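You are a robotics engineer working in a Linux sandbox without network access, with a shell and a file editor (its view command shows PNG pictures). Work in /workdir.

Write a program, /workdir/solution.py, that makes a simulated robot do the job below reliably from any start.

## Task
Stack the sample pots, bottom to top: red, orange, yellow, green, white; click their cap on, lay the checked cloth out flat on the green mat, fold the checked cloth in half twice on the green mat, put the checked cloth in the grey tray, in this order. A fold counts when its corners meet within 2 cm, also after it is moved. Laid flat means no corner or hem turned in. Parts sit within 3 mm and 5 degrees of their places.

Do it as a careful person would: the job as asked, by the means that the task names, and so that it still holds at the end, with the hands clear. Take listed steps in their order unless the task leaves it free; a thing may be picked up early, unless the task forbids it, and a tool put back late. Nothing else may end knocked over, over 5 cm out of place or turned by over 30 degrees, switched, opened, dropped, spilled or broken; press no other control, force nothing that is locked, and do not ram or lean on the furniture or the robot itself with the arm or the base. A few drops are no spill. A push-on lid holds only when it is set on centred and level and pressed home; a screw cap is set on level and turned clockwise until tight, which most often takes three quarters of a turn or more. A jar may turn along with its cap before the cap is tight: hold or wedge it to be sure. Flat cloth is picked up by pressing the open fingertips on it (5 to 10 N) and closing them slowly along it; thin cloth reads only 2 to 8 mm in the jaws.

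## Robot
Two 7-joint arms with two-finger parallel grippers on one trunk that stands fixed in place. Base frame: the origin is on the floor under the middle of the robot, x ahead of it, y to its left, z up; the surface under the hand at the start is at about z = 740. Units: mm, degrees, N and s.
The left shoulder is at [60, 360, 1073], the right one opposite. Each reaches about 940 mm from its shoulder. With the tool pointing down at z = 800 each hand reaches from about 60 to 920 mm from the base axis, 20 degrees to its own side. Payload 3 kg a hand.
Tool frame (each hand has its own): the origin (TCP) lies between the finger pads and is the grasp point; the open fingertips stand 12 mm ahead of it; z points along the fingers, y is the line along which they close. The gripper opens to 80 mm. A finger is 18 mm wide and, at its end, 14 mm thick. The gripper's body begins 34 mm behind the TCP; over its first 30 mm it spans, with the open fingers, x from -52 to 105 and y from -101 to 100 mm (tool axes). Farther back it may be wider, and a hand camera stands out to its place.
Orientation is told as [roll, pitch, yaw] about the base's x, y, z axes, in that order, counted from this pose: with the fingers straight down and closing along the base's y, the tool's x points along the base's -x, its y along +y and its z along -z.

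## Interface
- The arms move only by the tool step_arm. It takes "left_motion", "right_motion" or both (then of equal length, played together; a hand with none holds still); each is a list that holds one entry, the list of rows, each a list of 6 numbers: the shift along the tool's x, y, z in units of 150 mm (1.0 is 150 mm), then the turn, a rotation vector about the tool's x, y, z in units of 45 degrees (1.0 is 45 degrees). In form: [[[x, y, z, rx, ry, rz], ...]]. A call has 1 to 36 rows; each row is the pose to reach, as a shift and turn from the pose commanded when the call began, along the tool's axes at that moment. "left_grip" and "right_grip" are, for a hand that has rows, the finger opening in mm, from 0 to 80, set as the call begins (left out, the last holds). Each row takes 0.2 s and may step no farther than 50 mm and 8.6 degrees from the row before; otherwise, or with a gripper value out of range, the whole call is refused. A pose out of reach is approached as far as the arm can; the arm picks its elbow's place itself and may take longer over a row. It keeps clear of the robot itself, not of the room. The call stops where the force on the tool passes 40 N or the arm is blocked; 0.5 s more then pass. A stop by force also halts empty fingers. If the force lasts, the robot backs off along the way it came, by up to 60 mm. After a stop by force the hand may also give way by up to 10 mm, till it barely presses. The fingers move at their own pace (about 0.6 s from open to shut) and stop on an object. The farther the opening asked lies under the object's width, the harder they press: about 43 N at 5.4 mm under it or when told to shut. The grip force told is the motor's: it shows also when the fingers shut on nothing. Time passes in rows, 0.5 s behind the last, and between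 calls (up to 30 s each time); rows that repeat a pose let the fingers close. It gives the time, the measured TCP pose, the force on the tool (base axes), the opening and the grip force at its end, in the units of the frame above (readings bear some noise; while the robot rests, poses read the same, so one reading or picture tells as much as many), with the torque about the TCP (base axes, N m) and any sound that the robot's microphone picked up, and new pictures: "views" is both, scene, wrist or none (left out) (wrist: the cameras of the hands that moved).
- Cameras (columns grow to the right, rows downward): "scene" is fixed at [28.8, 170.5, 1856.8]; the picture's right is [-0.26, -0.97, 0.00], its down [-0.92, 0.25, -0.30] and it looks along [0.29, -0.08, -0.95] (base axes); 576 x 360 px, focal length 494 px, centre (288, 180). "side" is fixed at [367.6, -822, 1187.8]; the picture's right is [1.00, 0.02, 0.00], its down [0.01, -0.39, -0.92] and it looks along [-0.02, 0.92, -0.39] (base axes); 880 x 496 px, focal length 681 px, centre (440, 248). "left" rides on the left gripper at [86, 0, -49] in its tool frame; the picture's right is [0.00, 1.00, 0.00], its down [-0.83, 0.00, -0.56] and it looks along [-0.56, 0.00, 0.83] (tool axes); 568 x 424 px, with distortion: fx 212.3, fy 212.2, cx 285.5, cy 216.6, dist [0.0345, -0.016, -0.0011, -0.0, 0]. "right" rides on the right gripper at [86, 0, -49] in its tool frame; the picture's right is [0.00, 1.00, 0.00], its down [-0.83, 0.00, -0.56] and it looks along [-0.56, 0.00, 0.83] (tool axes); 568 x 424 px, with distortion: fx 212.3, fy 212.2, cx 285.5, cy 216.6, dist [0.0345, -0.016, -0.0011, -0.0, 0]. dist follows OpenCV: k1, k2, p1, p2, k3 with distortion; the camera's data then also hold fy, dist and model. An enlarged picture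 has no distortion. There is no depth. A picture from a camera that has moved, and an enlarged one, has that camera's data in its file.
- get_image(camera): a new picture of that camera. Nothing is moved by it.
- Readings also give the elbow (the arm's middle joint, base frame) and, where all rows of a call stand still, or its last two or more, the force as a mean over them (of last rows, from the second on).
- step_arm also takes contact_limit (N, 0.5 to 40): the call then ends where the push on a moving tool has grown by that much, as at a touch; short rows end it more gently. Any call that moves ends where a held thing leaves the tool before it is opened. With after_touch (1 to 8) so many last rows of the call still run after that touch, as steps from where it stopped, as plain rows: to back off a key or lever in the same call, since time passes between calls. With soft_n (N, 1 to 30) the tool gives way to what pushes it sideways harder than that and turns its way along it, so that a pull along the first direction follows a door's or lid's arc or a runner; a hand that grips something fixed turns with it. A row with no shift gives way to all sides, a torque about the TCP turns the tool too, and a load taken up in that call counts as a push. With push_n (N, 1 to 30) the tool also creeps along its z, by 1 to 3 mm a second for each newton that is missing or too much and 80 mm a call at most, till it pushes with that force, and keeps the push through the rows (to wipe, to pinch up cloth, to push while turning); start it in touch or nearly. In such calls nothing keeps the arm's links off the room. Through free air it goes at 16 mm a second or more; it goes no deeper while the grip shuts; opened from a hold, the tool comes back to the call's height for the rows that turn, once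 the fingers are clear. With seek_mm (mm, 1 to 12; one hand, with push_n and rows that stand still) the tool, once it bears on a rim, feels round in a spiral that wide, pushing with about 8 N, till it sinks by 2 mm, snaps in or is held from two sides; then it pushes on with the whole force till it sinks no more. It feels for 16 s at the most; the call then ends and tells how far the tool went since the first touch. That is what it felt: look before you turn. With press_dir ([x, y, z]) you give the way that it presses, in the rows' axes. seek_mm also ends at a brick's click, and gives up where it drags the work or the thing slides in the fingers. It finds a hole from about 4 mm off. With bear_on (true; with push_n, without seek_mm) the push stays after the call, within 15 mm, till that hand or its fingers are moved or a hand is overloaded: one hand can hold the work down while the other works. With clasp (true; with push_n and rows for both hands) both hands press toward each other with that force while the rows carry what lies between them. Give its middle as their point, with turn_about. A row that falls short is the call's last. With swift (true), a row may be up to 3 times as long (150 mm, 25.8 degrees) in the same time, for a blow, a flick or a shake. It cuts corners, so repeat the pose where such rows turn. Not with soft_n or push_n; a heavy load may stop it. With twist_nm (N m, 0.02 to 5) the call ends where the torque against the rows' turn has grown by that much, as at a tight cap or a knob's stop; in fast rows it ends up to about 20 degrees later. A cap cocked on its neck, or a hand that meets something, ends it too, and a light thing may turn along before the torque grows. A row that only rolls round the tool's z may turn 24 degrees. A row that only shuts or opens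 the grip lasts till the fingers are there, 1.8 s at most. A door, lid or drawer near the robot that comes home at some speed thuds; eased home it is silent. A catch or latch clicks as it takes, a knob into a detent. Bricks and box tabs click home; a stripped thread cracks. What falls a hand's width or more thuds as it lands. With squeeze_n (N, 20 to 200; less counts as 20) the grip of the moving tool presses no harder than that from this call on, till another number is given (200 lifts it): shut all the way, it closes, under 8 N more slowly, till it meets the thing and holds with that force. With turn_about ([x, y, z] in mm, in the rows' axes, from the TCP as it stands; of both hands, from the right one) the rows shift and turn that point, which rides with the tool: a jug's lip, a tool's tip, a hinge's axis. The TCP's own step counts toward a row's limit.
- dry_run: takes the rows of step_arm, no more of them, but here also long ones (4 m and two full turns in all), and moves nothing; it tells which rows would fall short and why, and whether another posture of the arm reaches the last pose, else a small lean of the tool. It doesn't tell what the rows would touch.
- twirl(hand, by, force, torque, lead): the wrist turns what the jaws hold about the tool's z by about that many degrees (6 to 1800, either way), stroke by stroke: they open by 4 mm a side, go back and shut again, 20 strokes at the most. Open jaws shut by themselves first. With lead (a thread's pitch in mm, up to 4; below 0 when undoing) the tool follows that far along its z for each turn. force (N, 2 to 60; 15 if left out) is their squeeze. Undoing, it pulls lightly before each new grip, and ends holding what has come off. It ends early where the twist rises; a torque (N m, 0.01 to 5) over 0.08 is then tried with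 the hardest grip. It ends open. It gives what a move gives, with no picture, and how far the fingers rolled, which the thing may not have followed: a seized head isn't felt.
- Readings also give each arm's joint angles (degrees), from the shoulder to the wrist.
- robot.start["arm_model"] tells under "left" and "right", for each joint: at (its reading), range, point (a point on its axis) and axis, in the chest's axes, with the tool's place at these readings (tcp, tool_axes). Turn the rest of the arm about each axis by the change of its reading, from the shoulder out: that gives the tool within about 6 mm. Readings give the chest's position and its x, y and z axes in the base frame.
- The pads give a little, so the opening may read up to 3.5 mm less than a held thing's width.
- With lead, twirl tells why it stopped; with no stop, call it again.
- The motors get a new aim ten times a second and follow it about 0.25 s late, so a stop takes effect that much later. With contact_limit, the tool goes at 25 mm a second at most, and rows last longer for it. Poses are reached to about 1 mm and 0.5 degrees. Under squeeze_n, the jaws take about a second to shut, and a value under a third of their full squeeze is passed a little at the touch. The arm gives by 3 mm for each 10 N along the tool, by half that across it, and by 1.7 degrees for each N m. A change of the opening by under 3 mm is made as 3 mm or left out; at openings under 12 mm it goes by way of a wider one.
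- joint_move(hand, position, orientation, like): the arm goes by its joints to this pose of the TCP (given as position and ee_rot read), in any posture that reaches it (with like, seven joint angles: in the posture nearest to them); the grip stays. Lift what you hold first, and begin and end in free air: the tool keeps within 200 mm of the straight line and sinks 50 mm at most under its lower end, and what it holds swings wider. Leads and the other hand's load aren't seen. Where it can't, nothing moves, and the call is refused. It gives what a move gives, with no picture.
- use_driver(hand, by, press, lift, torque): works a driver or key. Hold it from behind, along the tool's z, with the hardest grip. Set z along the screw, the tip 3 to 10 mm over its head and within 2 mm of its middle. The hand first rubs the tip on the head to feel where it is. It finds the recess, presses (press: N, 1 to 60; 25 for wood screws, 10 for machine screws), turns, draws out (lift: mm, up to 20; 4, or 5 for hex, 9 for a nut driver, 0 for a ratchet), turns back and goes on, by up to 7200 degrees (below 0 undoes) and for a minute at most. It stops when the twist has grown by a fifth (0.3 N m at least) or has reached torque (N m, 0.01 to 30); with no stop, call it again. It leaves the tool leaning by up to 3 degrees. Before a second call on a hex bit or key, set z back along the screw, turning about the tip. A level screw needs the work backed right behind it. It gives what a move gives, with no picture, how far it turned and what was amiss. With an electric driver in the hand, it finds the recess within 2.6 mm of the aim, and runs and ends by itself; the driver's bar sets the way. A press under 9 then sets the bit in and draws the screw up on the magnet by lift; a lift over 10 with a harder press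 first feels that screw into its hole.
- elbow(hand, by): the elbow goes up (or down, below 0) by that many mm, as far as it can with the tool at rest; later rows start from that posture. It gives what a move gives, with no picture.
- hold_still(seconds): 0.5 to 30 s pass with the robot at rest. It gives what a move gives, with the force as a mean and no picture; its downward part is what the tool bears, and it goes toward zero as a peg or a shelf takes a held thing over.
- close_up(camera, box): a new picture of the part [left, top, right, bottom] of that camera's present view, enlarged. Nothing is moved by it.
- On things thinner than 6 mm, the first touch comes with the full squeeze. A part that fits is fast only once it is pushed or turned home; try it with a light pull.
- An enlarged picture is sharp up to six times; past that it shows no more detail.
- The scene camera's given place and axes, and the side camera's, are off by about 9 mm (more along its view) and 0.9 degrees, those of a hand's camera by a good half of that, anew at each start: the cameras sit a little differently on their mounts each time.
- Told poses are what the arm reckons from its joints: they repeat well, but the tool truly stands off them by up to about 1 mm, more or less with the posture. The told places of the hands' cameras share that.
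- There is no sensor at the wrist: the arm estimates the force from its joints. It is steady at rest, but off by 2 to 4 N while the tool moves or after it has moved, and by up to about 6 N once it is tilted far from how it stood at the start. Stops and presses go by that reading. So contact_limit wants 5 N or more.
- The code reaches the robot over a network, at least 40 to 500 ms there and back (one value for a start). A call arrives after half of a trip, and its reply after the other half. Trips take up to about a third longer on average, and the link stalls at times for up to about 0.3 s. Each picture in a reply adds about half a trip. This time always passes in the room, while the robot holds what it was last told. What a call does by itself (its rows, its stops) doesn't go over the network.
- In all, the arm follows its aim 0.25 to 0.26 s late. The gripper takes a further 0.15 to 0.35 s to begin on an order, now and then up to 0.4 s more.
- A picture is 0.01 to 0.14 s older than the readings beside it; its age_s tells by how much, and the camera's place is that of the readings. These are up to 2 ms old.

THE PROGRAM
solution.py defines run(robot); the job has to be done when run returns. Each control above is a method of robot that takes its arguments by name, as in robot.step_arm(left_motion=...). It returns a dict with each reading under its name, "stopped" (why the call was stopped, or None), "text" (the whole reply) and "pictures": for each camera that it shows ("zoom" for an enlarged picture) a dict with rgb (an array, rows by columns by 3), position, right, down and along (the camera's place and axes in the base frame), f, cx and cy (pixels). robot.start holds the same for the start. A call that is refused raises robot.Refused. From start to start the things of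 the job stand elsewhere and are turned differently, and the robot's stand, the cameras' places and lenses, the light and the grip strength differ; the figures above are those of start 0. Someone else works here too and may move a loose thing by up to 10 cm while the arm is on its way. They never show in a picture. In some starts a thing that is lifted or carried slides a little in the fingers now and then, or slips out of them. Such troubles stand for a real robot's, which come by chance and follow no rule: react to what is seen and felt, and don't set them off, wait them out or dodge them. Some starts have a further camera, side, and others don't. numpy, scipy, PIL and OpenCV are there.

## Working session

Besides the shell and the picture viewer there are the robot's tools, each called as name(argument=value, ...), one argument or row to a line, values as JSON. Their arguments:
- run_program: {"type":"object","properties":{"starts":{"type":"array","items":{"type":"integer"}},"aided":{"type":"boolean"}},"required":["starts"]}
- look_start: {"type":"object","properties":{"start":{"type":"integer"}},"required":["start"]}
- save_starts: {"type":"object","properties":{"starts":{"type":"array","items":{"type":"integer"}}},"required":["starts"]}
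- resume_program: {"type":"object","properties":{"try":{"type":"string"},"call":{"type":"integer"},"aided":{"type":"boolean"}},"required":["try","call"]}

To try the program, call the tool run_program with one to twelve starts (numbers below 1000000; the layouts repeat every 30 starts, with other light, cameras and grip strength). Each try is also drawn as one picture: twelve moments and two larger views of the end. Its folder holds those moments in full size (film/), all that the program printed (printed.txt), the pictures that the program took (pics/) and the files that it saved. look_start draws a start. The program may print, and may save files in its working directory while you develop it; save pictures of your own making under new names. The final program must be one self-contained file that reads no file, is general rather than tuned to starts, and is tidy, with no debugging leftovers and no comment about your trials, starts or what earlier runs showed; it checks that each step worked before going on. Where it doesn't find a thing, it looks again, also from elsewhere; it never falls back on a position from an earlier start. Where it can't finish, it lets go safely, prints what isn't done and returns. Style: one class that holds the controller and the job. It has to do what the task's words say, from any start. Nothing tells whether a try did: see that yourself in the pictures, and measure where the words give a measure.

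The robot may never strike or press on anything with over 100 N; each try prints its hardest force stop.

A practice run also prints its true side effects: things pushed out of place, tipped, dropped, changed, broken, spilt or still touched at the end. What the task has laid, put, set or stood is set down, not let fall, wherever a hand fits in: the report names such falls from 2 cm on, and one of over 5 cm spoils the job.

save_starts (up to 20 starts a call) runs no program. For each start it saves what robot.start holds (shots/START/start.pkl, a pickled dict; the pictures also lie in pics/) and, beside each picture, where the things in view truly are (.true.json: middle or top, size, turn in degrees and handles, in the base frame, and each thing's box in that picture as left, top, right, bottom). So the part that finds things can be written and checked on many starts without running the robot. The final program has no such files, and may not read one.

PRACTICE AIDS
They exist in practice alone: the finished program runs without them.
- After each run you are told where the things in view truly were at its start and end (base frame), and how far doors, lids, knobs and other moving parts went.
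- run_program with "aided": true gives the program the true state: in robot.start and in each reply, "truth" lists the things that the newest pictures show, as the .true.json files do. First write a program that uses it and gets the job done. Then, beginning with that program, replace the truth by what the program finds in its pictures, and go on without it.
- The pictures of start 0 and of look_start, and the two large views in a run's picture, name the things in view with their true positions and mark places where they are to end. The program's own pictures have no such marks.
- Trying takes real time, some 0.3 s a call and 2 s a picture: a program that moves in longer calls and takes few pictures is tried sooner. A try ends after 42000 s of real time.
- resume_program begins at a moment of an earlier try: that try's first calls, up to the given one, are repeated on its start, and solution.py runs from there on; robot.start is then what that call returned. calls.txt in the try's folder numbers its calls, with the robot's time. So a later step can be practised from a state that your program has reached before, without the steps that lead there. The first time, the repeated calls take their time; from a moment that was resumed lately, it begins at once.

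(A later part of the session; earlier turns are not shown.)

```bash
cd /workdir; ls; ls dev; wc -l src/*; cat src/a_head.py src/b_cam.py src/c_pots.py
```

```text
dev
pics
runs
shots
solution.py
src
src_052
src_060
src_064
src_081
src_096
src_113
src_139
start0
summ.py
L
ap.py
base0.py
bc.py
big.py
c.sh
cc.py
cl0.py
cr.py
cs.py
cu.py
cz.py
dbg.py
dn.py
ev.py
ev.sh
f1.py
f2.py
f3.py
f4.py
f5.py
fd.py
fg.py
fl.py
flow.py
g2.py
gg.py
h0.txt
h61.txt
h62.txt
h77.txt
h8.txt
hd.sh
j2.py
jw.py
l.sh
lab_0.py
lab_c.py
lab_e.py
lab_f.py
lab_g.py
lab_h.py
lab_i.py
lab_j.py
lab_k.py
lab_n.py
lab_t.py
lab_u.py
last.sh
ld.py
lg.sh
mk.sh
mont.py
o2.py
o3.py
op.py
ov.py
p1.py
ph.py
pin.py
pt.py
put.py
pv.py
r_all.py
r_cloth.py
r_h.py
r_p.py
r_pots.py
r_q.py
r_spread.py
r_t.py
r_two.py
r_var.py
res.py
rows.py
sh.py
sp.py
sub.py
t1.py
t2.py
t3.py
t4.py
t5.py
t6.py
t7.py
t8.py
t9.py
tn.py
tops.py
trial.py
tv.py
v.sh
v0.py
w.sh
which.py
x.sh
z.py
  116 src/a_head.py
  175 src/b_cam.py
   62 src/c_pots.py
  178 src/d_cloth.py
  138 src/e_core.py
  147 src/f_pots.py
  345 src/g_spread.py
  217 src/h_fold.py
    4 src/z_run.py
 1382 total
"""Stacks and caps the sample pots, then spreads the checked cloth, folds it twice and puts it in the tray.

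Everything is found with the hand cameras, whose mounts are first calibrated on the grid of the mat.
Lengths are in mm, angles in degrees, and places in the base frame.
"""
from contextlib import suppress
from itertools import permutations

import cv2
import numpy as np
from scipy import ndimage, optimize
from scipy.spatial import cKDTree
from scipy.spatial.transform import Rotation

HANDS = ("left", "right")
SIDE = {"left": 1, "right": -1}
X, Y, Z = np.eye(3)
SHOULDER = {hand: 60 * X + 360 * SIDE[hand] * Y for hand in HANDS}
WRIST = 207.0           # how far the wrist is behind the TCP
SWIFT = 148.0           # the length of a row in a fling
FINGER_LINE = 0.24      # the fingers hide what lies lower than this in a hand picture (tangent of the angle)

TABLE, TABLE_EDGE = 740.0, 235.0
MAT = np.array([440.0, 570.0])
MAT_GRID = 50.0
TRAY = np.array([229.0, 259.0])
TRAY_RIM, TRAY_FLOOR = 30.0, 4.0

# The parts of the stack from the bottom up, with their looks as looks_of tells them.
PARTS = {"red": (1.0, 0.0, 0), "orange": (0.45, -0.5, 0), "yellow": (0.1, -0.75, 0), "green": (-0.15, -0.75, 0),
         "white": (0.08, -0.1, 0), "cap": (0.0, 0.0, 1)}
POT_RADIUS, POT_HEIGHT, CAP_HEIGHT, NESTING = 26.0, 40.0, 17.0, 6.0

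LONG, SHORT, CHECK_PERIOD = 412.0, 352.0, 40.0
# The least and the greatest length and width that the cloth shows when it is roughly spread, and after each good fold.
SPREAD = (388, 328), (436, 376)
FOLDED = ((398, 338), (428, 368)), ((202, 342), (222, 370)), ((200, 170), (225, 195))
BITE = 30.0             # how much of a corner the jaws take
TWO_LAYERS = 3.1        # the widest opening of jaws that hold a ridge of single cloth
WIDEST = np.hypot(LONG, SHORT) - 2 * BITE
GAP = 8.0               # how far outside an edge the outer finger comes down for a pinch
PAT = 4.5               # the height at which the fingertips flatten cloth without bearing on the mat
# How the hands take the cloth: the yaw that each prefers, counted from the straight way out of its shoulder, and its pitch.
CASTING = {"left": (69, 25), "right": (-69, 15)}
LAYING = {"left": (69, 0), "right": (40, 0)}
# The way of a hand that casts hanging cloth out behind it: along the mat and above it, in lengths of the cloth.
CAST = ((0.59, 0.93), (0.41, 0.92), (0.22, 0.92), (0.04, 0.92), (0.22, 0.83), (1.0, 0.02))
STEPS = 300             # how often the cloth is looked at and handled before the job is given up


class Setback(Exception):
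    """A step did not work, but may be tried again."""


class GiveUp(Exception):
    """The job cannot be finished."""


# Geometry

def at(point, height):
    return np.array([point[0], point[1], height], float)


def unit(vector):
    return vector / np.linalg.norm(vector)


def apart(first, second):
    """The distance between points, seen from above."""
    return np.linalg.norm((first - second)[..., :2], axis=-1)


def heading(angle):
    return np.cos(np.radians(angle)) * X + np.sin(np.radians(angle)) * Y


def bearing(vector):
    return np.degrees(np.arctan2(vector[1], vector[0]))


def nearest_turn(angle, wanted, period):
    return wanted + (angle - wanted + period / 2) % period - period / 2


def turn(rotation_vector):
    return Rotation.from_rotvec(rotation_vector, degrees=True).as_matrix()


def turn_between(first, second):
    return Rotation.from_matrix(first.T @ second).as_rotvec(degrees=True)


def tool(yaw=0.0, pitch=0.0, roll=0.0):
    """The tool's axes; a positive pitch leans the hand so that its camera rises."""
    return Rotation.from_euler("xyz", [roll, pitch, yaw], degrees=True).as_matrix() @ np.diag([-1.0, 1.0, -1.0])


def pointed(axes, towards, angle):
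    """These axes, leaned so that the fingers point a little towards a level direction."""
    return turn(np.cross(-Z, towards) * angle) @ axes


def jaws_along(hand, point, direction, hold):
    """The axes within a hand's range at which its jaws close best along a level direction, and how far they are off."""
    straight, (preferred, pitch) = bearing(point - SHOULDER[hand]), hold[hand]
    yaw = nearest_turn(bearing(direction) + 90, straight + preferred, 180)
    skew = np.clip(yaw, straight - 120, straight + 120) - yaw
    return tool(yaw + skew, max(pitch, np.interp(apart(point, SHOULDER[hand]), [250, 350], [28, 0]))), skew


def tcp_over(point, axes):
    """Where the TCP is when the lowest edges of the fingertips are at this point."""
    return point - 12 * axes[:, 2] + 9 * axes[:, 0] * np.clip(10 * axes[2, 0], -1, 1)


# Pictures

def axes_of(picture):
    return np.array([picture["right"], picture["down"], picture["along"]], float).T


def lens_of(picture):
    matrix = np.array([[picture["f"], 0, picture["cx"] - 0.5],
                       [0, picture.get("fy", picture["f"]), picture["cy"] - 0.5],
                       [0, 0, 1.0]])
    return matrix, np.asarray(picture.get("dist", np.zeros(5)), float)


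def remounted(picture, mount):
    """The picture with its camera shifted and turned by the six numbers of a mount's error."""
    axes = axes_of(picture)
    right, down, along = (axes @ turn(mount[3:])).T
    return dict(picture, position=picture["position"] + axes @ mount[:3], right=right, down=down, along=along)


def project(picture, points):
    """The pixels of these points, and which of them are in free view."""
    local = (np.asarray(points, float) - picture["position"]) @ axes_of(picture)
    depth = np.maximum(local[..., 2], 1.0)
    x, y = local[..., 0] / depth, local[..., 1] / depth
    matrix, (k1, k2, p1, p2, k3) = lens_of(picture)
    r2 = np.minimum(x * x + y * y, 3.0)
    radial = 1 + r2 * (k1 + r2 * (k2 + r2 * k3))
    u = matrix[0, 0] * (x * radial + 2 * p1 * x * y + p2 * (r2 + 2 * x * x)) + matrix[0, 2]
    v = matrix[1, 1] * (y * radial + 2 * p2 * x * y + p1 * (r2 + 2 * y * y)) + matrix[1, 2]
    rows, cols = picture["rgb"].shape[:2]
    seen = (local[..., 2] > 1) & (u >= 0) & (u <= cols - 1) & (v >= 0) & (v <= rows - 1) & (y < FINGER_LINE)
    return np.stack([u, v], -1), seen


def colours_at(picture, points):
    """The colours that the picture shows at a two-dimensional array of points, and which are in free view."""
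    pixels, seen = project(picture, points)
    return cv2.remap(picture["rgb"], pixels.astype(np.float32), None, cv2.INTER_LINEAR,
                     borderMode=cv2.BORDER_REPLICATE), seen


def local_rays(picture, pixels):
    flat = cv2.undistortPoints(np.asarray(pixels, float).reshape(-1, 1, 2), *lens_of(picture))[:, 0]
    return np.c_[flat, np.ones(len(flat))]


def on_plane(picture, rays, height):
    ways = rays @ axes_of(picture).T
    return (picture["position"] + ways * ((height - picture["position"][2]) / np.minimum(ways[:, 2:], -1e-3)))[:, :2]


def level_grid(middle, reach, cell=1.0):
    """Points on a level plane round a middle; rows run along x and columns along y."""
    x, y = np.meshgrid(*(np.arange(-r, r + cell / 2, cell) for r in reach), indexing="ij")
    return middle + x[..., None] * X + y[..., None] * Y


def tints(rgb, blur=1.0):
    """How red and how blue each pixel is against its green, whatever its brightness."""
    light = np.log(cv2.GaussianBlur(rgb.astype(np.float32), (0, 0), blur) + 6)
    return light[..., 0] - light[..., 1], light[..., 2] - light[..., 1]


def disc(radius):
    return cv2.getStructuringElement(cv2.MORPH_ELLIPSE, (2 * radius + 1,) * 2)


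def peak(values):
    return np.unravel_index(np.argmax(values), values.shape)


def correlate(values, pattern):
    return cv2.filter2D(values.astype(np.float32), -1, pattern.astype(np.float32), borderType=cv2.BORDER_CONSTANT)


def edge_field(rgb, blur, faint):
    """Edge strength from 0 to 1 at each pixel, as a complex number whose angle is twice that of the edge's normal."""
    light = cv2.GaussianBlur(np.log(rgb.astype(np.float32) + 12), (0, 0), blur)
    light -= 0.5 * light.mean(2, keepdims=True)
    slope = np.gradient(light, axis=1) + 1j * np.gradient(light, axis=0)
    return (slope ** 2).sum(2) / ((np.abs(slope) ** 2).sum(2) + faint ** 2)


def match_edges(field, outline):
    """For each place, the share of an outline, given like an edge field, that is found there."""
    return (correlate(field.real, outline.real) + correlate(field.imag, outline.imag)) / np.abs(outline).sum()


# Mat and tray

def mat_coloured(rgb):
    red, blue = tints(rgb, 2.0)
    return (red < -0.12) & (blue < -0.06)


def outside(points, middle, angle, size):
    """How far points lie outside a level rectangle, seen from above; negative within it."""
    return (np.abs((points - middle) @ turn(angle * Z))[..., :2] - size / 2).max(-1)


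def find_mat(picture):
    """The middle of the green rectangle that has no green round about, or None."""
    grid = level_grid(at(picture["position"], TABLE), MAT, 3)
    rgb, seen = colours_at(picture, grid)
    distance = outside(level_grid(0 * Z, (360, 360), 3), 0 * Z, 0, MAT)
    pattern = -distance * np.exp(-(distance / 16) ** 2)
    match = correlate(np.where(mat_coloured(rgb), 1, -1) * seen, pattern) / np.abs(pattern).sum()
    return grid[peak(match)] if match.max() > 0.5 else None


def find_tray(picture, middle):
    """The middle, turn and size of the rectangle of edges that is the tray's rim, or None."""
    grid = level_grid(middle + TRAY_RIM * Z, (270, 290), 2)
    rgb, seen = colours_at(picture, grid)
    field = edge_field(rgb, 0.7, 0.03) * seen
    best, clearest = None, 0.52
    for angle in range(-30, 31):
        distance = outside(level_grid(0 * Z, (180, 180), 2), 0 * Z, angle, TRAY)
        normal = np.gradient(distance, axis=1) + 1j * np.gradient(distance, axis=0)
        match = match_edges(field, np.exp(2j * np.angle(normal) - (distance / 2) ** 2))
        if match.max() > clearest:
            best, clearest = (grid[peak(match)], angle, TRAY), match.max()
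    return best


def grid_lines(picture, mat):
    """Rays to points on the thin pale lines of the mat, and the base axis that each line runs across."""
    grey = np.log(picture["rgb"].astype(np.float32).sum(2) + 20)
    d = {order: ndimage.gaussian_filter(grey, 1.3, order=order) for order in ((0, 1), (1, 0), (0, 2), (2, 0), (1, 1))}
    angle = 0.5 * np.arctan2(-2 * d[1, 1], d[2, 0] - d[0, 2])
    nx, ny = np.cos(angle), np.sin(angle)
    curve = d[0, 2] * nx * nx + 2 * d[1, 1] * nx * ny + d[2, 0] * ny * ny
    shift = -(d[0, 1] * nx + d[1, 0] * ny) / np.minimum(curve, -1e-6)
    inside = cv2.erode(mat_coloured(picture["rgb"]).astype(np.uint8), disc(4)) > 0
    v, u = np.nonzero(inside & (curve < -0.022) & (np.abs(shift) < 0.55))
    if not len(v):
        return np.zeros((0, 3)), np.zeros(0, int)
    normals = np.c_[nx[v, u], ny[v, u]]
    pixels = np.c_[u, v] + normals * shift[v, u][:, None]
    rays = local_rays(picture, pixels)
    places = on_plane(picture, rays, TABLE)
    ways = np.abs(on_plane(picture, local_rays(picture, pixels + normals[:, ::-1] * [1, -1]), TABLE) - places)
    steep = np.linalg.norm(places - picture["position"][:2], axis=1) < 1.3 * (picture["position"][2] - TABLE)
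    on_mat = (np.abs(places - mat[:2]) < MAT / 2 - 15).all(1)
    good = np.nonzero(on_mat & steep & (ways.min(1) < 0.2 * ways.max(1)))[0]
    good = good[::max(1, len(good) // 500)]
    return rays[good], ways[good].argmin(1)


def fit_mounts(views, mat):
    """The mount errors that bring the grid lines of all (hand, picture) views together, and the worst misfit."""
    lines = [(HANDS.index(hand), picture, *grid_lines(picture, mat)) for hand, picture in views]
    if min(len(rays) for _, _, rays, _ in lines) < 60:
        return None, np.inf

    def misfits(values):
        pitch = MAT_GRID + values[15]
        for index, picture, rays, across in lines:
            places = on_plane(remounted(picture, values[6 * index:6 * index + 6]), rays, TABLE + values[16])
            places = (places - mat[:2]) @ turn(values[14] * Z)[:2, :2] - values[12:14]
            yield (places[np.arange(len(across)), across] + pitch / 2) % pitch - pitch / 2

    def residuals(values):
        return np.concatenate([*misfits(values), values[:12] * np.tile([0.1, 0.1, 0.1, 1, 1, 1], 2)])

    values = np.zeros(17)
    phases = np.exp(2j * np.pi * residuals(values)[:-12] / MAT_GRID)
    across = np.concatenate([line[3] for line in lines])
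    values[12:14] = [np.angle(phases[across == axis].sum()) * MAT_GRID / (2 * np.pi) for axis in (0, 1)]
    for scale in (5, 0.7):
        values = optimize.least_squares(residuals, values, loss="cauchy", f_scale=scale).x
    return dict(zip(HANDS, values[:12].reshape(2, 6))), max(np.median(np.abs(m)) for m in misfits(values))


# Pots and cap

def looks_of(picture, top):
    """How red and how blue the rim round a top is, and 1 if its middle is black, else 0."""
    round_it = np.array([heading(angle) for angle in range(0, 360, 6)])
    middle, rim, beside = np.log(colours_at(picture, top + np.array([12, 24.3, 34])[:, None, None] * round_it)[0] + 6.0)
    red, _, blue = np.median(rim - rim[:, [1]], axis=0)
    return np.array([red, blue, np.median(middle.max(1)) < np.percentile(beside[:, 1], 70) - 0.15])


def find_rims(picture, middle, reach):
    """The round tops of a pot's size on the level of the middle, the clearest first."""
    grid = level_grid(middle, np.add(reach, POT_RADIUS + 4))
    rgb, seen = colours_at(picture, grid)
    offset = np.arange(-30, 31)[None, :] + 1j * np.arange(-30, 31)[:, None]
    ring = np.exp(2j * np.angle(offset) - (np.abs(offset) - POT_RADIUS) ** 2)
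    match = match_edges(edge_field(rgb, 0.8, 0.03) * seen, ring)
    peaks = (match > 0.62) & (match == ndimage.maximum_filter(match, 61))
    return list(grid[peaks][np.argsort(-match[peaks])])


def find_parts(picture, middle, reach):
    """The top and the looks of each pot, and of the cap, that stands on the level of the middle."""
    for height in (POT_HEIGHT, CAP_HEIGHT):
        for top in find_rims(picture, middle + height * Z, reach):
            looks = looks_of(picture, top)
            if looks[2] == (height == CAP_HEIGHT):
                yield top, looks


def name_parts(parts, names):
    """Gives these names to the parts whose looks suit them best when all are taken together."""
    if not parts:
        return {}
    misfit = np.array([[np.linalg.norm(looks - PARTS[name]) for _, looks in parts] for name in names])
    return {names[row]: parts[col][0] for row, col in zip(*optimize.linear_sum_assignment(np.minimum(misfit, 0.5) ** 2))
            if misfit[row, col] < 0.5}


def fit_rim(picture, name, top, reach):
    """The shift of a top, within this reach, at which the visible edges of its rim fit the picture best."""
    out = np.array([heading(angle) for angle in range(0, 360, 8)])
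    facing = (out @ (picture["position"] - top) > POT_RADIUS)[:, None]
    if name == "cap":
        points = POT_RADIUS * out - np.where(facing, 11, 3) * Z
    else:
        points = np.r_[POT_RADIUS * out - 8 * facing * Z, 22.5 * out - 6 * ~facing * Z]
    points = top + np.stack([points, points + 0.01 * np.cross(Z, points)])
    field = edge_field(picture["rgb"], 1.2, 0.02)
    scale = picture["f"] / np.linalg.norm(picture["position"] - top)
    best, spans = np.zeros(3), np.array(reach, float)
    for _ in range(6):
        smooth = ndimage.gaussian_filter(field, max(1.0, scale * spans[0] / 8))
        steps = np.meshgrid(*(np.linspace(-span, span, 7) if span else [0] for span in spans))
        tries = best + np.stack(steps, -1).reshape(-1, 3)
        pixels = project(picture, points[:, None] + tries[:, None])[0]
        found = ndimage.map_coordinates(smooth, [pixels[0, ..., 1], pixels[0, ..., 0]], order=1)
        clearness = -(found * np.exp(-2j * np.angle((pixels[1] - pixels[0]) @ [1, 1j]))).real.mean(1)
        best, spans = tries[clearness.argmax()], spans / 2
    return best
```

```bash
cd /workdir; cat src/d_cloth.py src/e_core.py
```

```text
# The cloth, as the points of the table that it covers, one to the square mm

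def cloth_coloured(rgb):
    red, blue = tints(rgb)
    return (red > -0.06) & (blue > -0.6)


def find_cloth(picture, mat):
    """The largest patch of cloth colour that has red checks all over, or None."""
    grid = level_grid(mat + 2 * Z, (330, 400))
    rgb, seen = colours_at(picture, grid)
    coloured = cloth_coloured(rgb) & seen
    checked = cv2.dilate((coloured & (tints(rgb)[0] > 0.6)).astype(np.uint8), disc(30))
    patches = ndimage.label(cv2.morphologyEx(checked * coloured, cv2.MORPH_OPEN, disc(2)))[0]
    sizes = np.bincount(patches.ravel(), minlength=2)[1:]
    return grid[ndimage.binary_fill_holes(patches == 1 + sizes.argmax())] if sizes.max() > 8000 else None


def dyed_part(picture, cloth):
    """The cloth without its white checks, which can't be told from a grey ground."""
    grid = level_grid(np.round(cloth.mean(0)), (260, 260))
    red = tints(colours_at(picture, grid)[0], 1.5)[0]
    within = cKDTree(cloth).query(grid, distance_upper_bound=1)[0] < 1
    dyed = within & (red > np.percentile(red[within], [25, 65]).mean())
    return grid[cv2.morphologyEx(dyed.astype(np.uint8), cv2.MORPH_OPEN, disc(4)) > 0]


def tip_of(cloth, direction):
    """The tip of the cloth that points farthest in this direction, and the way from it into the cloth."""
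    tip = cloth[np.argmax(cloth @ direction)]
    return tip, unit(cloth[np.linalg.norm(cloth - tip, axis=1) < 40].mean(0) - tip)


def clean_corners(picture, cloth):
    """The cloth's tips as (point, inward, score); a corner that lies open, with checks square to its hems, scores 1."""
    steps = np.arange(3, 59, 2.0)
    along, across = np.meshgrid(steps, steps)
    waves = [wave(2 * np.pi * way.ravel() / CHECK_PERIOD) for way in (along, across) for wave in (np.sin, np.cos)]
    checks = np.linalg.qr(np.transpose(waves - np.mean(waves, axis=1, keepdims=True)))[0]
    found = []
    for direction in range(0, 360, 15):
        tip, inward = tip_of(cloth, heading(direction))
        quarters = np.sum(np.linalg.norm(cloth - tip, axis=1) < 50) / (np.pi / 4 * 50 ** 2)
        for angle in bearing(inward) + np.arange(-8, 9, 4):
            square = tip + along[..., None] * heading(angle - 45) + across[..., None] * heading(angle + 45)
            red = tints(colours_at(picture, square)[0])[0].ravel()
            fit = np.sum((red @ checks) ** 2) / (red.var() * len(red) + 1e-6)
            found.append((tip, heading(angle), fit - 0.5 * abs(quarters - 1.08)))
    found.sort(key=lambda corner: -corner[2])
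    return [corner for index, corner in enumerate(found)
            if all(np.linalg.norm(corner[0] - other[0]) > 30 for other in found[:index])]


def hem_line(cloth, outward):
    """The straight line along the cloth's outermost stretches on this side, as a normal and its product with them."""
    along = np.cross(Z, outward)
    slots = np.round(cloth @ along / 10).astype(int)
    labels = np.unique(slots)
    labels = labels[len(labels) // 10:len(labels) - len(labels) // 10]
    places, reaches = 10.0 * labels, ndimage.maximum(cloth @ outward, slots - slots.min(), labels - slots.min())
    weights = np.ones(len(places))
    for _ in range(6):
        slope, offset = np.polyfit(places, reaches, 1, w=weights)
        weights = 1 / (1 + np.maximum(slope * places + offset - reaches, 0))
    return (outward - slope * along)[:2], offset


def corners_of(cloth):
    """Where the sides of cloth that lies about square to the table meet, by the signs of x and y from its middle."""
    angle = nearest_turn(cv2.minAreaRect(cloth[:, :2].astype(np.float32))[2], 0, 90)
    ends = {x: hem_line(cloth, x * heading(angle)) for x in (1, -1)}
    sides = {y: hem_line(cloth, y * heading(angle + 90)) for y in (1, -1)}
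    return {(x, y): at(np.linalg.lstsq(*zip(ends[x], sides[y]), rcond=None)[0], TABLE) for x in ends for y in sides}


def lie_of(cloth):
    """The middle of the cloth's outline, and its turn."""
    corners = corners_of(cloth)
    return np.mean([*corners.values()], axis=0), bearing(sum(y * corner for (_, y), corner in corners.items())) - 90


def sides_of(cloth):
    """The lengths of the far and the left side, and those of the near and the right side."""
    corners = corners_of(cloth)
    return np.array([[apart(corners[s, 1], corners[s, -1]), apart(corners[1, s], corners[-1, s])] for s in (1, -1)])


def measures(cloth, least, most, filled=0.955):
    """Whether the cloth fills an outline that lies across the table and has sides within these limits."""
    sides = sides_of(cloth)
    return ((least < sides) & (sides < most)).all() and len(cloth) > filled * sides.mean(0).prod()


def dents_of(cloth):
    """Where a corner or hem falls short of the cloth's straight outline, as (depth, point, outward), deepest first."""
    corners = corners_of(cloth)
    rim = [(corner, unit(x * X + y * Y)) for (x, y), corner in corners.items()]
    for sign in (1, -1):
        rim += [(point, sign * X) for point in np.linspace(corners[sign, -1], corners[sign, 1], 28)[2:-2]]
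        rim += [(point, sign * Y) for point in np.linspace(corners[-1, sign], corners[1, sign], 24)[2:-2]]
    depths = cKDTree(cloth[:, :2]).query([point[:2] for point, _ in rim])[0]
    dents = []
    for index in np.argsort(-depths):
        if all(apart(rim[index][0], point) > 45 for _, point, _ in dents):
            dents.append((depths[index], *rim[index]))
    return dents


def lies_flat(cloth, slack):
    return measures(cloth, *FOLDED[0]) and len(cloth) > 0.975 * LONG * SHORT and dents_of(cloth)[0][0] < slack


def corner_frame(cloth, x, y):
    """The corner with these signs, and the ways from it along its two sides."""
    corners = corners_of(cloth)
    return corners[x, y], np.array([unit(corners[-x, y] - corners[x, y]), unit(corners[x, -y] - corners[x, y])])


def check_phases(picture, corner, sides, start=25, periods=2):
    """Where the red stripes lie along the two sides that run from a corner, as the angles of complex numbers."""
    steps = start + np.arange(periods * CHECK_PERIOD)
    red = tints(colours_at(picture, corner + steps[:, None, None] * sides[0] + steps[:, None] * sides[1])[0])[0]
    return np.array([red.mean(1), red.mean(0)]) @ np.exp(2j * np.pi * steps / CHECK_PERIOD)


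def stripe_phase(picture, middle, along):
    """Where the red stripes lie round this point along a level direction, as the angle of a complex number."""
    steps = np.arange(CHECK_PERIOD) - CHECK_PERIOD / 2
    patch = middle + steps[:, None, None] * along + np.arange(-4, 5)[:, None] * np.cross(Z, along)
    return tints(colours_at(picture, patch)[0])[0].mean(1) @ np.exp(2j * np.pi * steps / CHECK_PERIOD)


def stripe_border(picture, middle, along):
    """The nearest point on a border between stripes along a level direction; the cloth's middle lines are such."""
    return middle + along * check_shift(stripe_phase(picture, middle + 2 * Z, along) ** 2, -1) / 2


def check_shift(phases, reference, about=0):
    """How far the checks are shifted along both sides, taking the shift that is nearest to what is expected."""
    return nearest_turn(np.angle(phases / reference) * CHECK_PERIOD / (2 * np.pi), about, CHECK_PERIOD)


def shortfall(picture, corner, sides, reference):
    """How far the top layer's corner lies from this one, told by the phases that its checks had on the flat cloth."""
    rough = check_shift(check_phases(picture, corner, sides), reference, 12)
    return np.linalg.norm(rough + check_shift(check_phases(picture, corner + rough @ sides, sides, 8, 1), reference))


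def lies_across(cloth):
    """Whether the cloth reaches as far across the table, and as far along it, as if its long hems ran across."""
    depth, width = np.ptp(cloth @ turn(lie_of(cloth)[1] * Z), axis=0)[:2]
    return SHORT - 40 < depth < SHORT + 28 < width < LONG + 40


def far_tips(cloth):
    """The (point, inward) far corners of cloth that lies about square to the table, for both hands."""
    ways = {hand: heading(lie_of(cloth)[1] + 45 * SIDE[hand]) for hand in HANDS}
    return {hand: (cloth[cloth @ way > (cloth @ way).max() - 5].mean(0), -way) for hand, way in ways.items()}


def near_tip(cloth, side):
    """Where the near corner on this side would reach if it lay open, and the way out of the cloth there."""
    corner, sides = corner_frame(cloth, -1, side)
    part = cloth[apart(cloth, corner) < apart(cloth, corner).min() + 70]
    return corner + ((part - corner) @ sides.T).min(0) @ sides, -unit(sides.sum(0))


def far_long_hem(corners):
    """The (point, inward) corners of a long hem that lies open on the cloth's far side, for both hands, or None."""
    for left, right in permutations([corner for corner in corners if corner[2] > 0.45], 2):
        hem = left[0] - right[0]
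        square = bearing(hem) + 90
        skews = nearest_turn(np.array([bearing(left[1]) - 45, bearing(right[1]) + 45]) - square, 0, 360)
        if SHORT + 20 < np.linalg.norm(hem) < LONG + 15 and abs(square - 180) < 25 and np.abs(skews).max() < 32:
            return {"left": left[:2], "right": right[:2]}
    return None


class Job:
    """The controller of both arms and the job that it does."""

    def __init__(self, robot):
        self.robot = robot
        self.state = robot.start
        self.aim = {hand: self.pose(hand) for hand in HANDS}
        self.mount = {hand: np.zeros(6) for hand in HANDS}
        self.mat = self.tray = self.view = None
        self.heard = ""
        self.stack = []
        self.corners = []
        self.misses = []
        self.phases = {}
        self.flings = self.lays = self.smoothings = self.span = self.folds = 0

    # Moving

    def pose(self, hand):
        roll, pitch, yaw = self.state[hand + "_ee_rot"]
        return np.array(self.state[hand + "_position"], float), tool(yaw, pitch, roll)

    def place(self, hand):
        return self.pose(hand)[0]

    def opening(self, hand):
        return self.state[hand + "_opening"]

    def rows_through(self, ways, step):
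        """Evenly spaced poses that take each hand through its waypoints, all hands in step."""
        rows = {hand: [self.aim[hand]] for hand in ways}
        for goals in zip(*ways.values()):
            legs = {hand: (*rows[hand][-1], point - rows[hand][-1][0], turn_between(rows[hand][-1][1], axes))
                    for hand, (point, axes) in zip(ways, goals)}
            count = max(max(np.linalg.norm(shift) / step, np.linalg.norm(spin) / (24 if step == SWIFT else 8))
                        for _, _, shift, spin in legs.values())
            shares = np.linspace(0, 1, max(1, int(np.ceil(count))) + 1)[1:]
            for hand, (point, axes, shift, spin) in legs.items():
                rows[hand] += [(point + share * shift, axes @ turn(share * spin)) for share in shares]
        return {hand: poses[1:] for hand, poses in rows.items()}

    def move(self, ways, step=40.0, grip=None, rest=0, pressing=False, **options):
        """Takes hands to a (point, axes) pose or through a list of them; returns why it stopped early, or None."""
        ways = {hand: way if isinstance(way, list) else [way] for hand, way in ways.items()}
        rows = self.rows_through({hand: way + way[-1:] * rest for hand, way in ways.items()}, step)
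        if grip is not None:
            options.update({hand + "_grip": float(grip) for hand in ways})
        for first in range(0, len(next(iter(rows.values()))), 36):
            for hand in ways:
                origin, frame = self.aim[hand]
                part = rows[hand][first:first + 36]
                options[hand + "_motion"] = [[[*map(float, (point - origin) @ frame / 150),
                                               *map(float, turn_between(frame, axes) / 45)] for point, axes in part]]
                self.aim[hand] = part[-1]
            self.state = self.robot.step_arm(swift=step == SWIFT, **options)
            self.heard += self.state["text"].partition("heard")[2]
            for hand in ways:
                (point, axes), (aimed_point, aimed_axes) = self.pose(hand), self.aim[hand]
                astray = np.linalg.norm(point - aimed_point) > 2 or np.linalg.norm(turn_between(axes, aimed_axes)) > 1
                if self.state["stopped"] or (astray and not pressing):
                    self.aim[hand] = point, axes
            if self.state["stopped"] or "out of reach" in self.state["text"]:
                break
        return self.state["stopped"]

    def travel(self, ways, **options):
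        """A move that nothing should stop."""
        stopped = self.move(ways, **options)
        if stopped:
            raise Setback(stopped)

    def shifted(self, hand, shift):
        return self.aim[hand][0] + shift, self.aim[hand][1]

    def raised(self, hand, height):
        """The pose to which a hand rises; close to its shoulder it has to lean out to do so."""
        point, axes = self.shifted(hand, Z * max(0.0, height - self.aim[hand][0][2]))
        cramped = np.clip(325 - apart(point - WRIST * axes[:, 2], SHOULDER[hand]), 0, 80)
        return point, pointed(axes, unit(at(SHOULDER[hand] - point, 0)), np.degrees(cramped / WRIST))

    def set_grip(self, hands, opening, **options):
        return self.move({hand: self.aim[hand] for hand in hands}, grip=opening, **options)

    def untwist(self, hand):
        """Brings the elbow back up if the arm has swung it aside to reach a place near its shoulder."""
        if abs(self.state[hand + "_joint angles"][2]) > 45:
            like = [bearing(self.place(hand) - SHOULDER[hand]), 0, 0, 120, 0, 60, 0]
            try:
                self.state = self.robot.joint_move(hand=hand, position=self.state[hand + "_position"],
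                                                   orientation=self.state[hand + "_ee_rot"], like=[*map(float, like)])
            except self.robot.Refused:
                return
            self.aim[hand] = self.pose(hand)

    # Looking

    def picture(self, hand, box=None):
        reply = self.robot.close_up(camera=hand, box=box) if box else self.robot.get_image(camera=hand)
        return remounted(next(iter(reply["pictures"].values())), self.mount[hand])

    def get_bearings(self):
        """Finds the mat and calibrates both hand cameras on its grid."""
        aside = at((500, -330), 1080), tool()
        for y in (300, 450, 150):
            self.travel({"left": (at((580, y), 1130), tool(0, 24)), "right": aside}, grip=80)
            overview = self.picture("left")
            self.mat = find_mat(overview)
            if self.mat is not None:
                break
        else:
            raise GiveUp("the green mat was not found")
        stations = {"left": [(120, 0, 260, tool(0, 30)), (80, 60, 160, tool(70)), (80, 0, 160, tool()),
                             (80, -30, 160, tool(-90))],
                    "right": [(-20, -220, 240, tool(40, 25)), (-50, -200, 160, tool(120)),
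                              (-20, -200, 160, tool(-30))]}
        for shift in (0 * X, 30 * X + 20 * Z):
            views = []
            for hand, poses in stations.items():
                for *offset, axes in poses:
                    self.travel({hand: (self.mat + offset + shift, axes)})
                    views.append((hand, self.picture(hand)))
                self.park(hand)
            mounts, misfit = fit_mounts(views, self.mat)
            if misfit < 0.8:
                self.mount = mounts
                refined = find_mat(remounted(overview, mounts["left"]))
                self.mat = self.mat if refined is None else refined
                return
        raise GiveUp("the hand cameras could not be calibrated")

    def berth(self, hand):
        return self.mat + ([0, 250, 310] if hand == "left" else [-20, -480, 310]), tool()

    def park(self, *hands):
        for hand in hands:
            self.travel({hand: [self.raised(hand, 880), self.berth(hand)]})
            self.untwist(hand)
```

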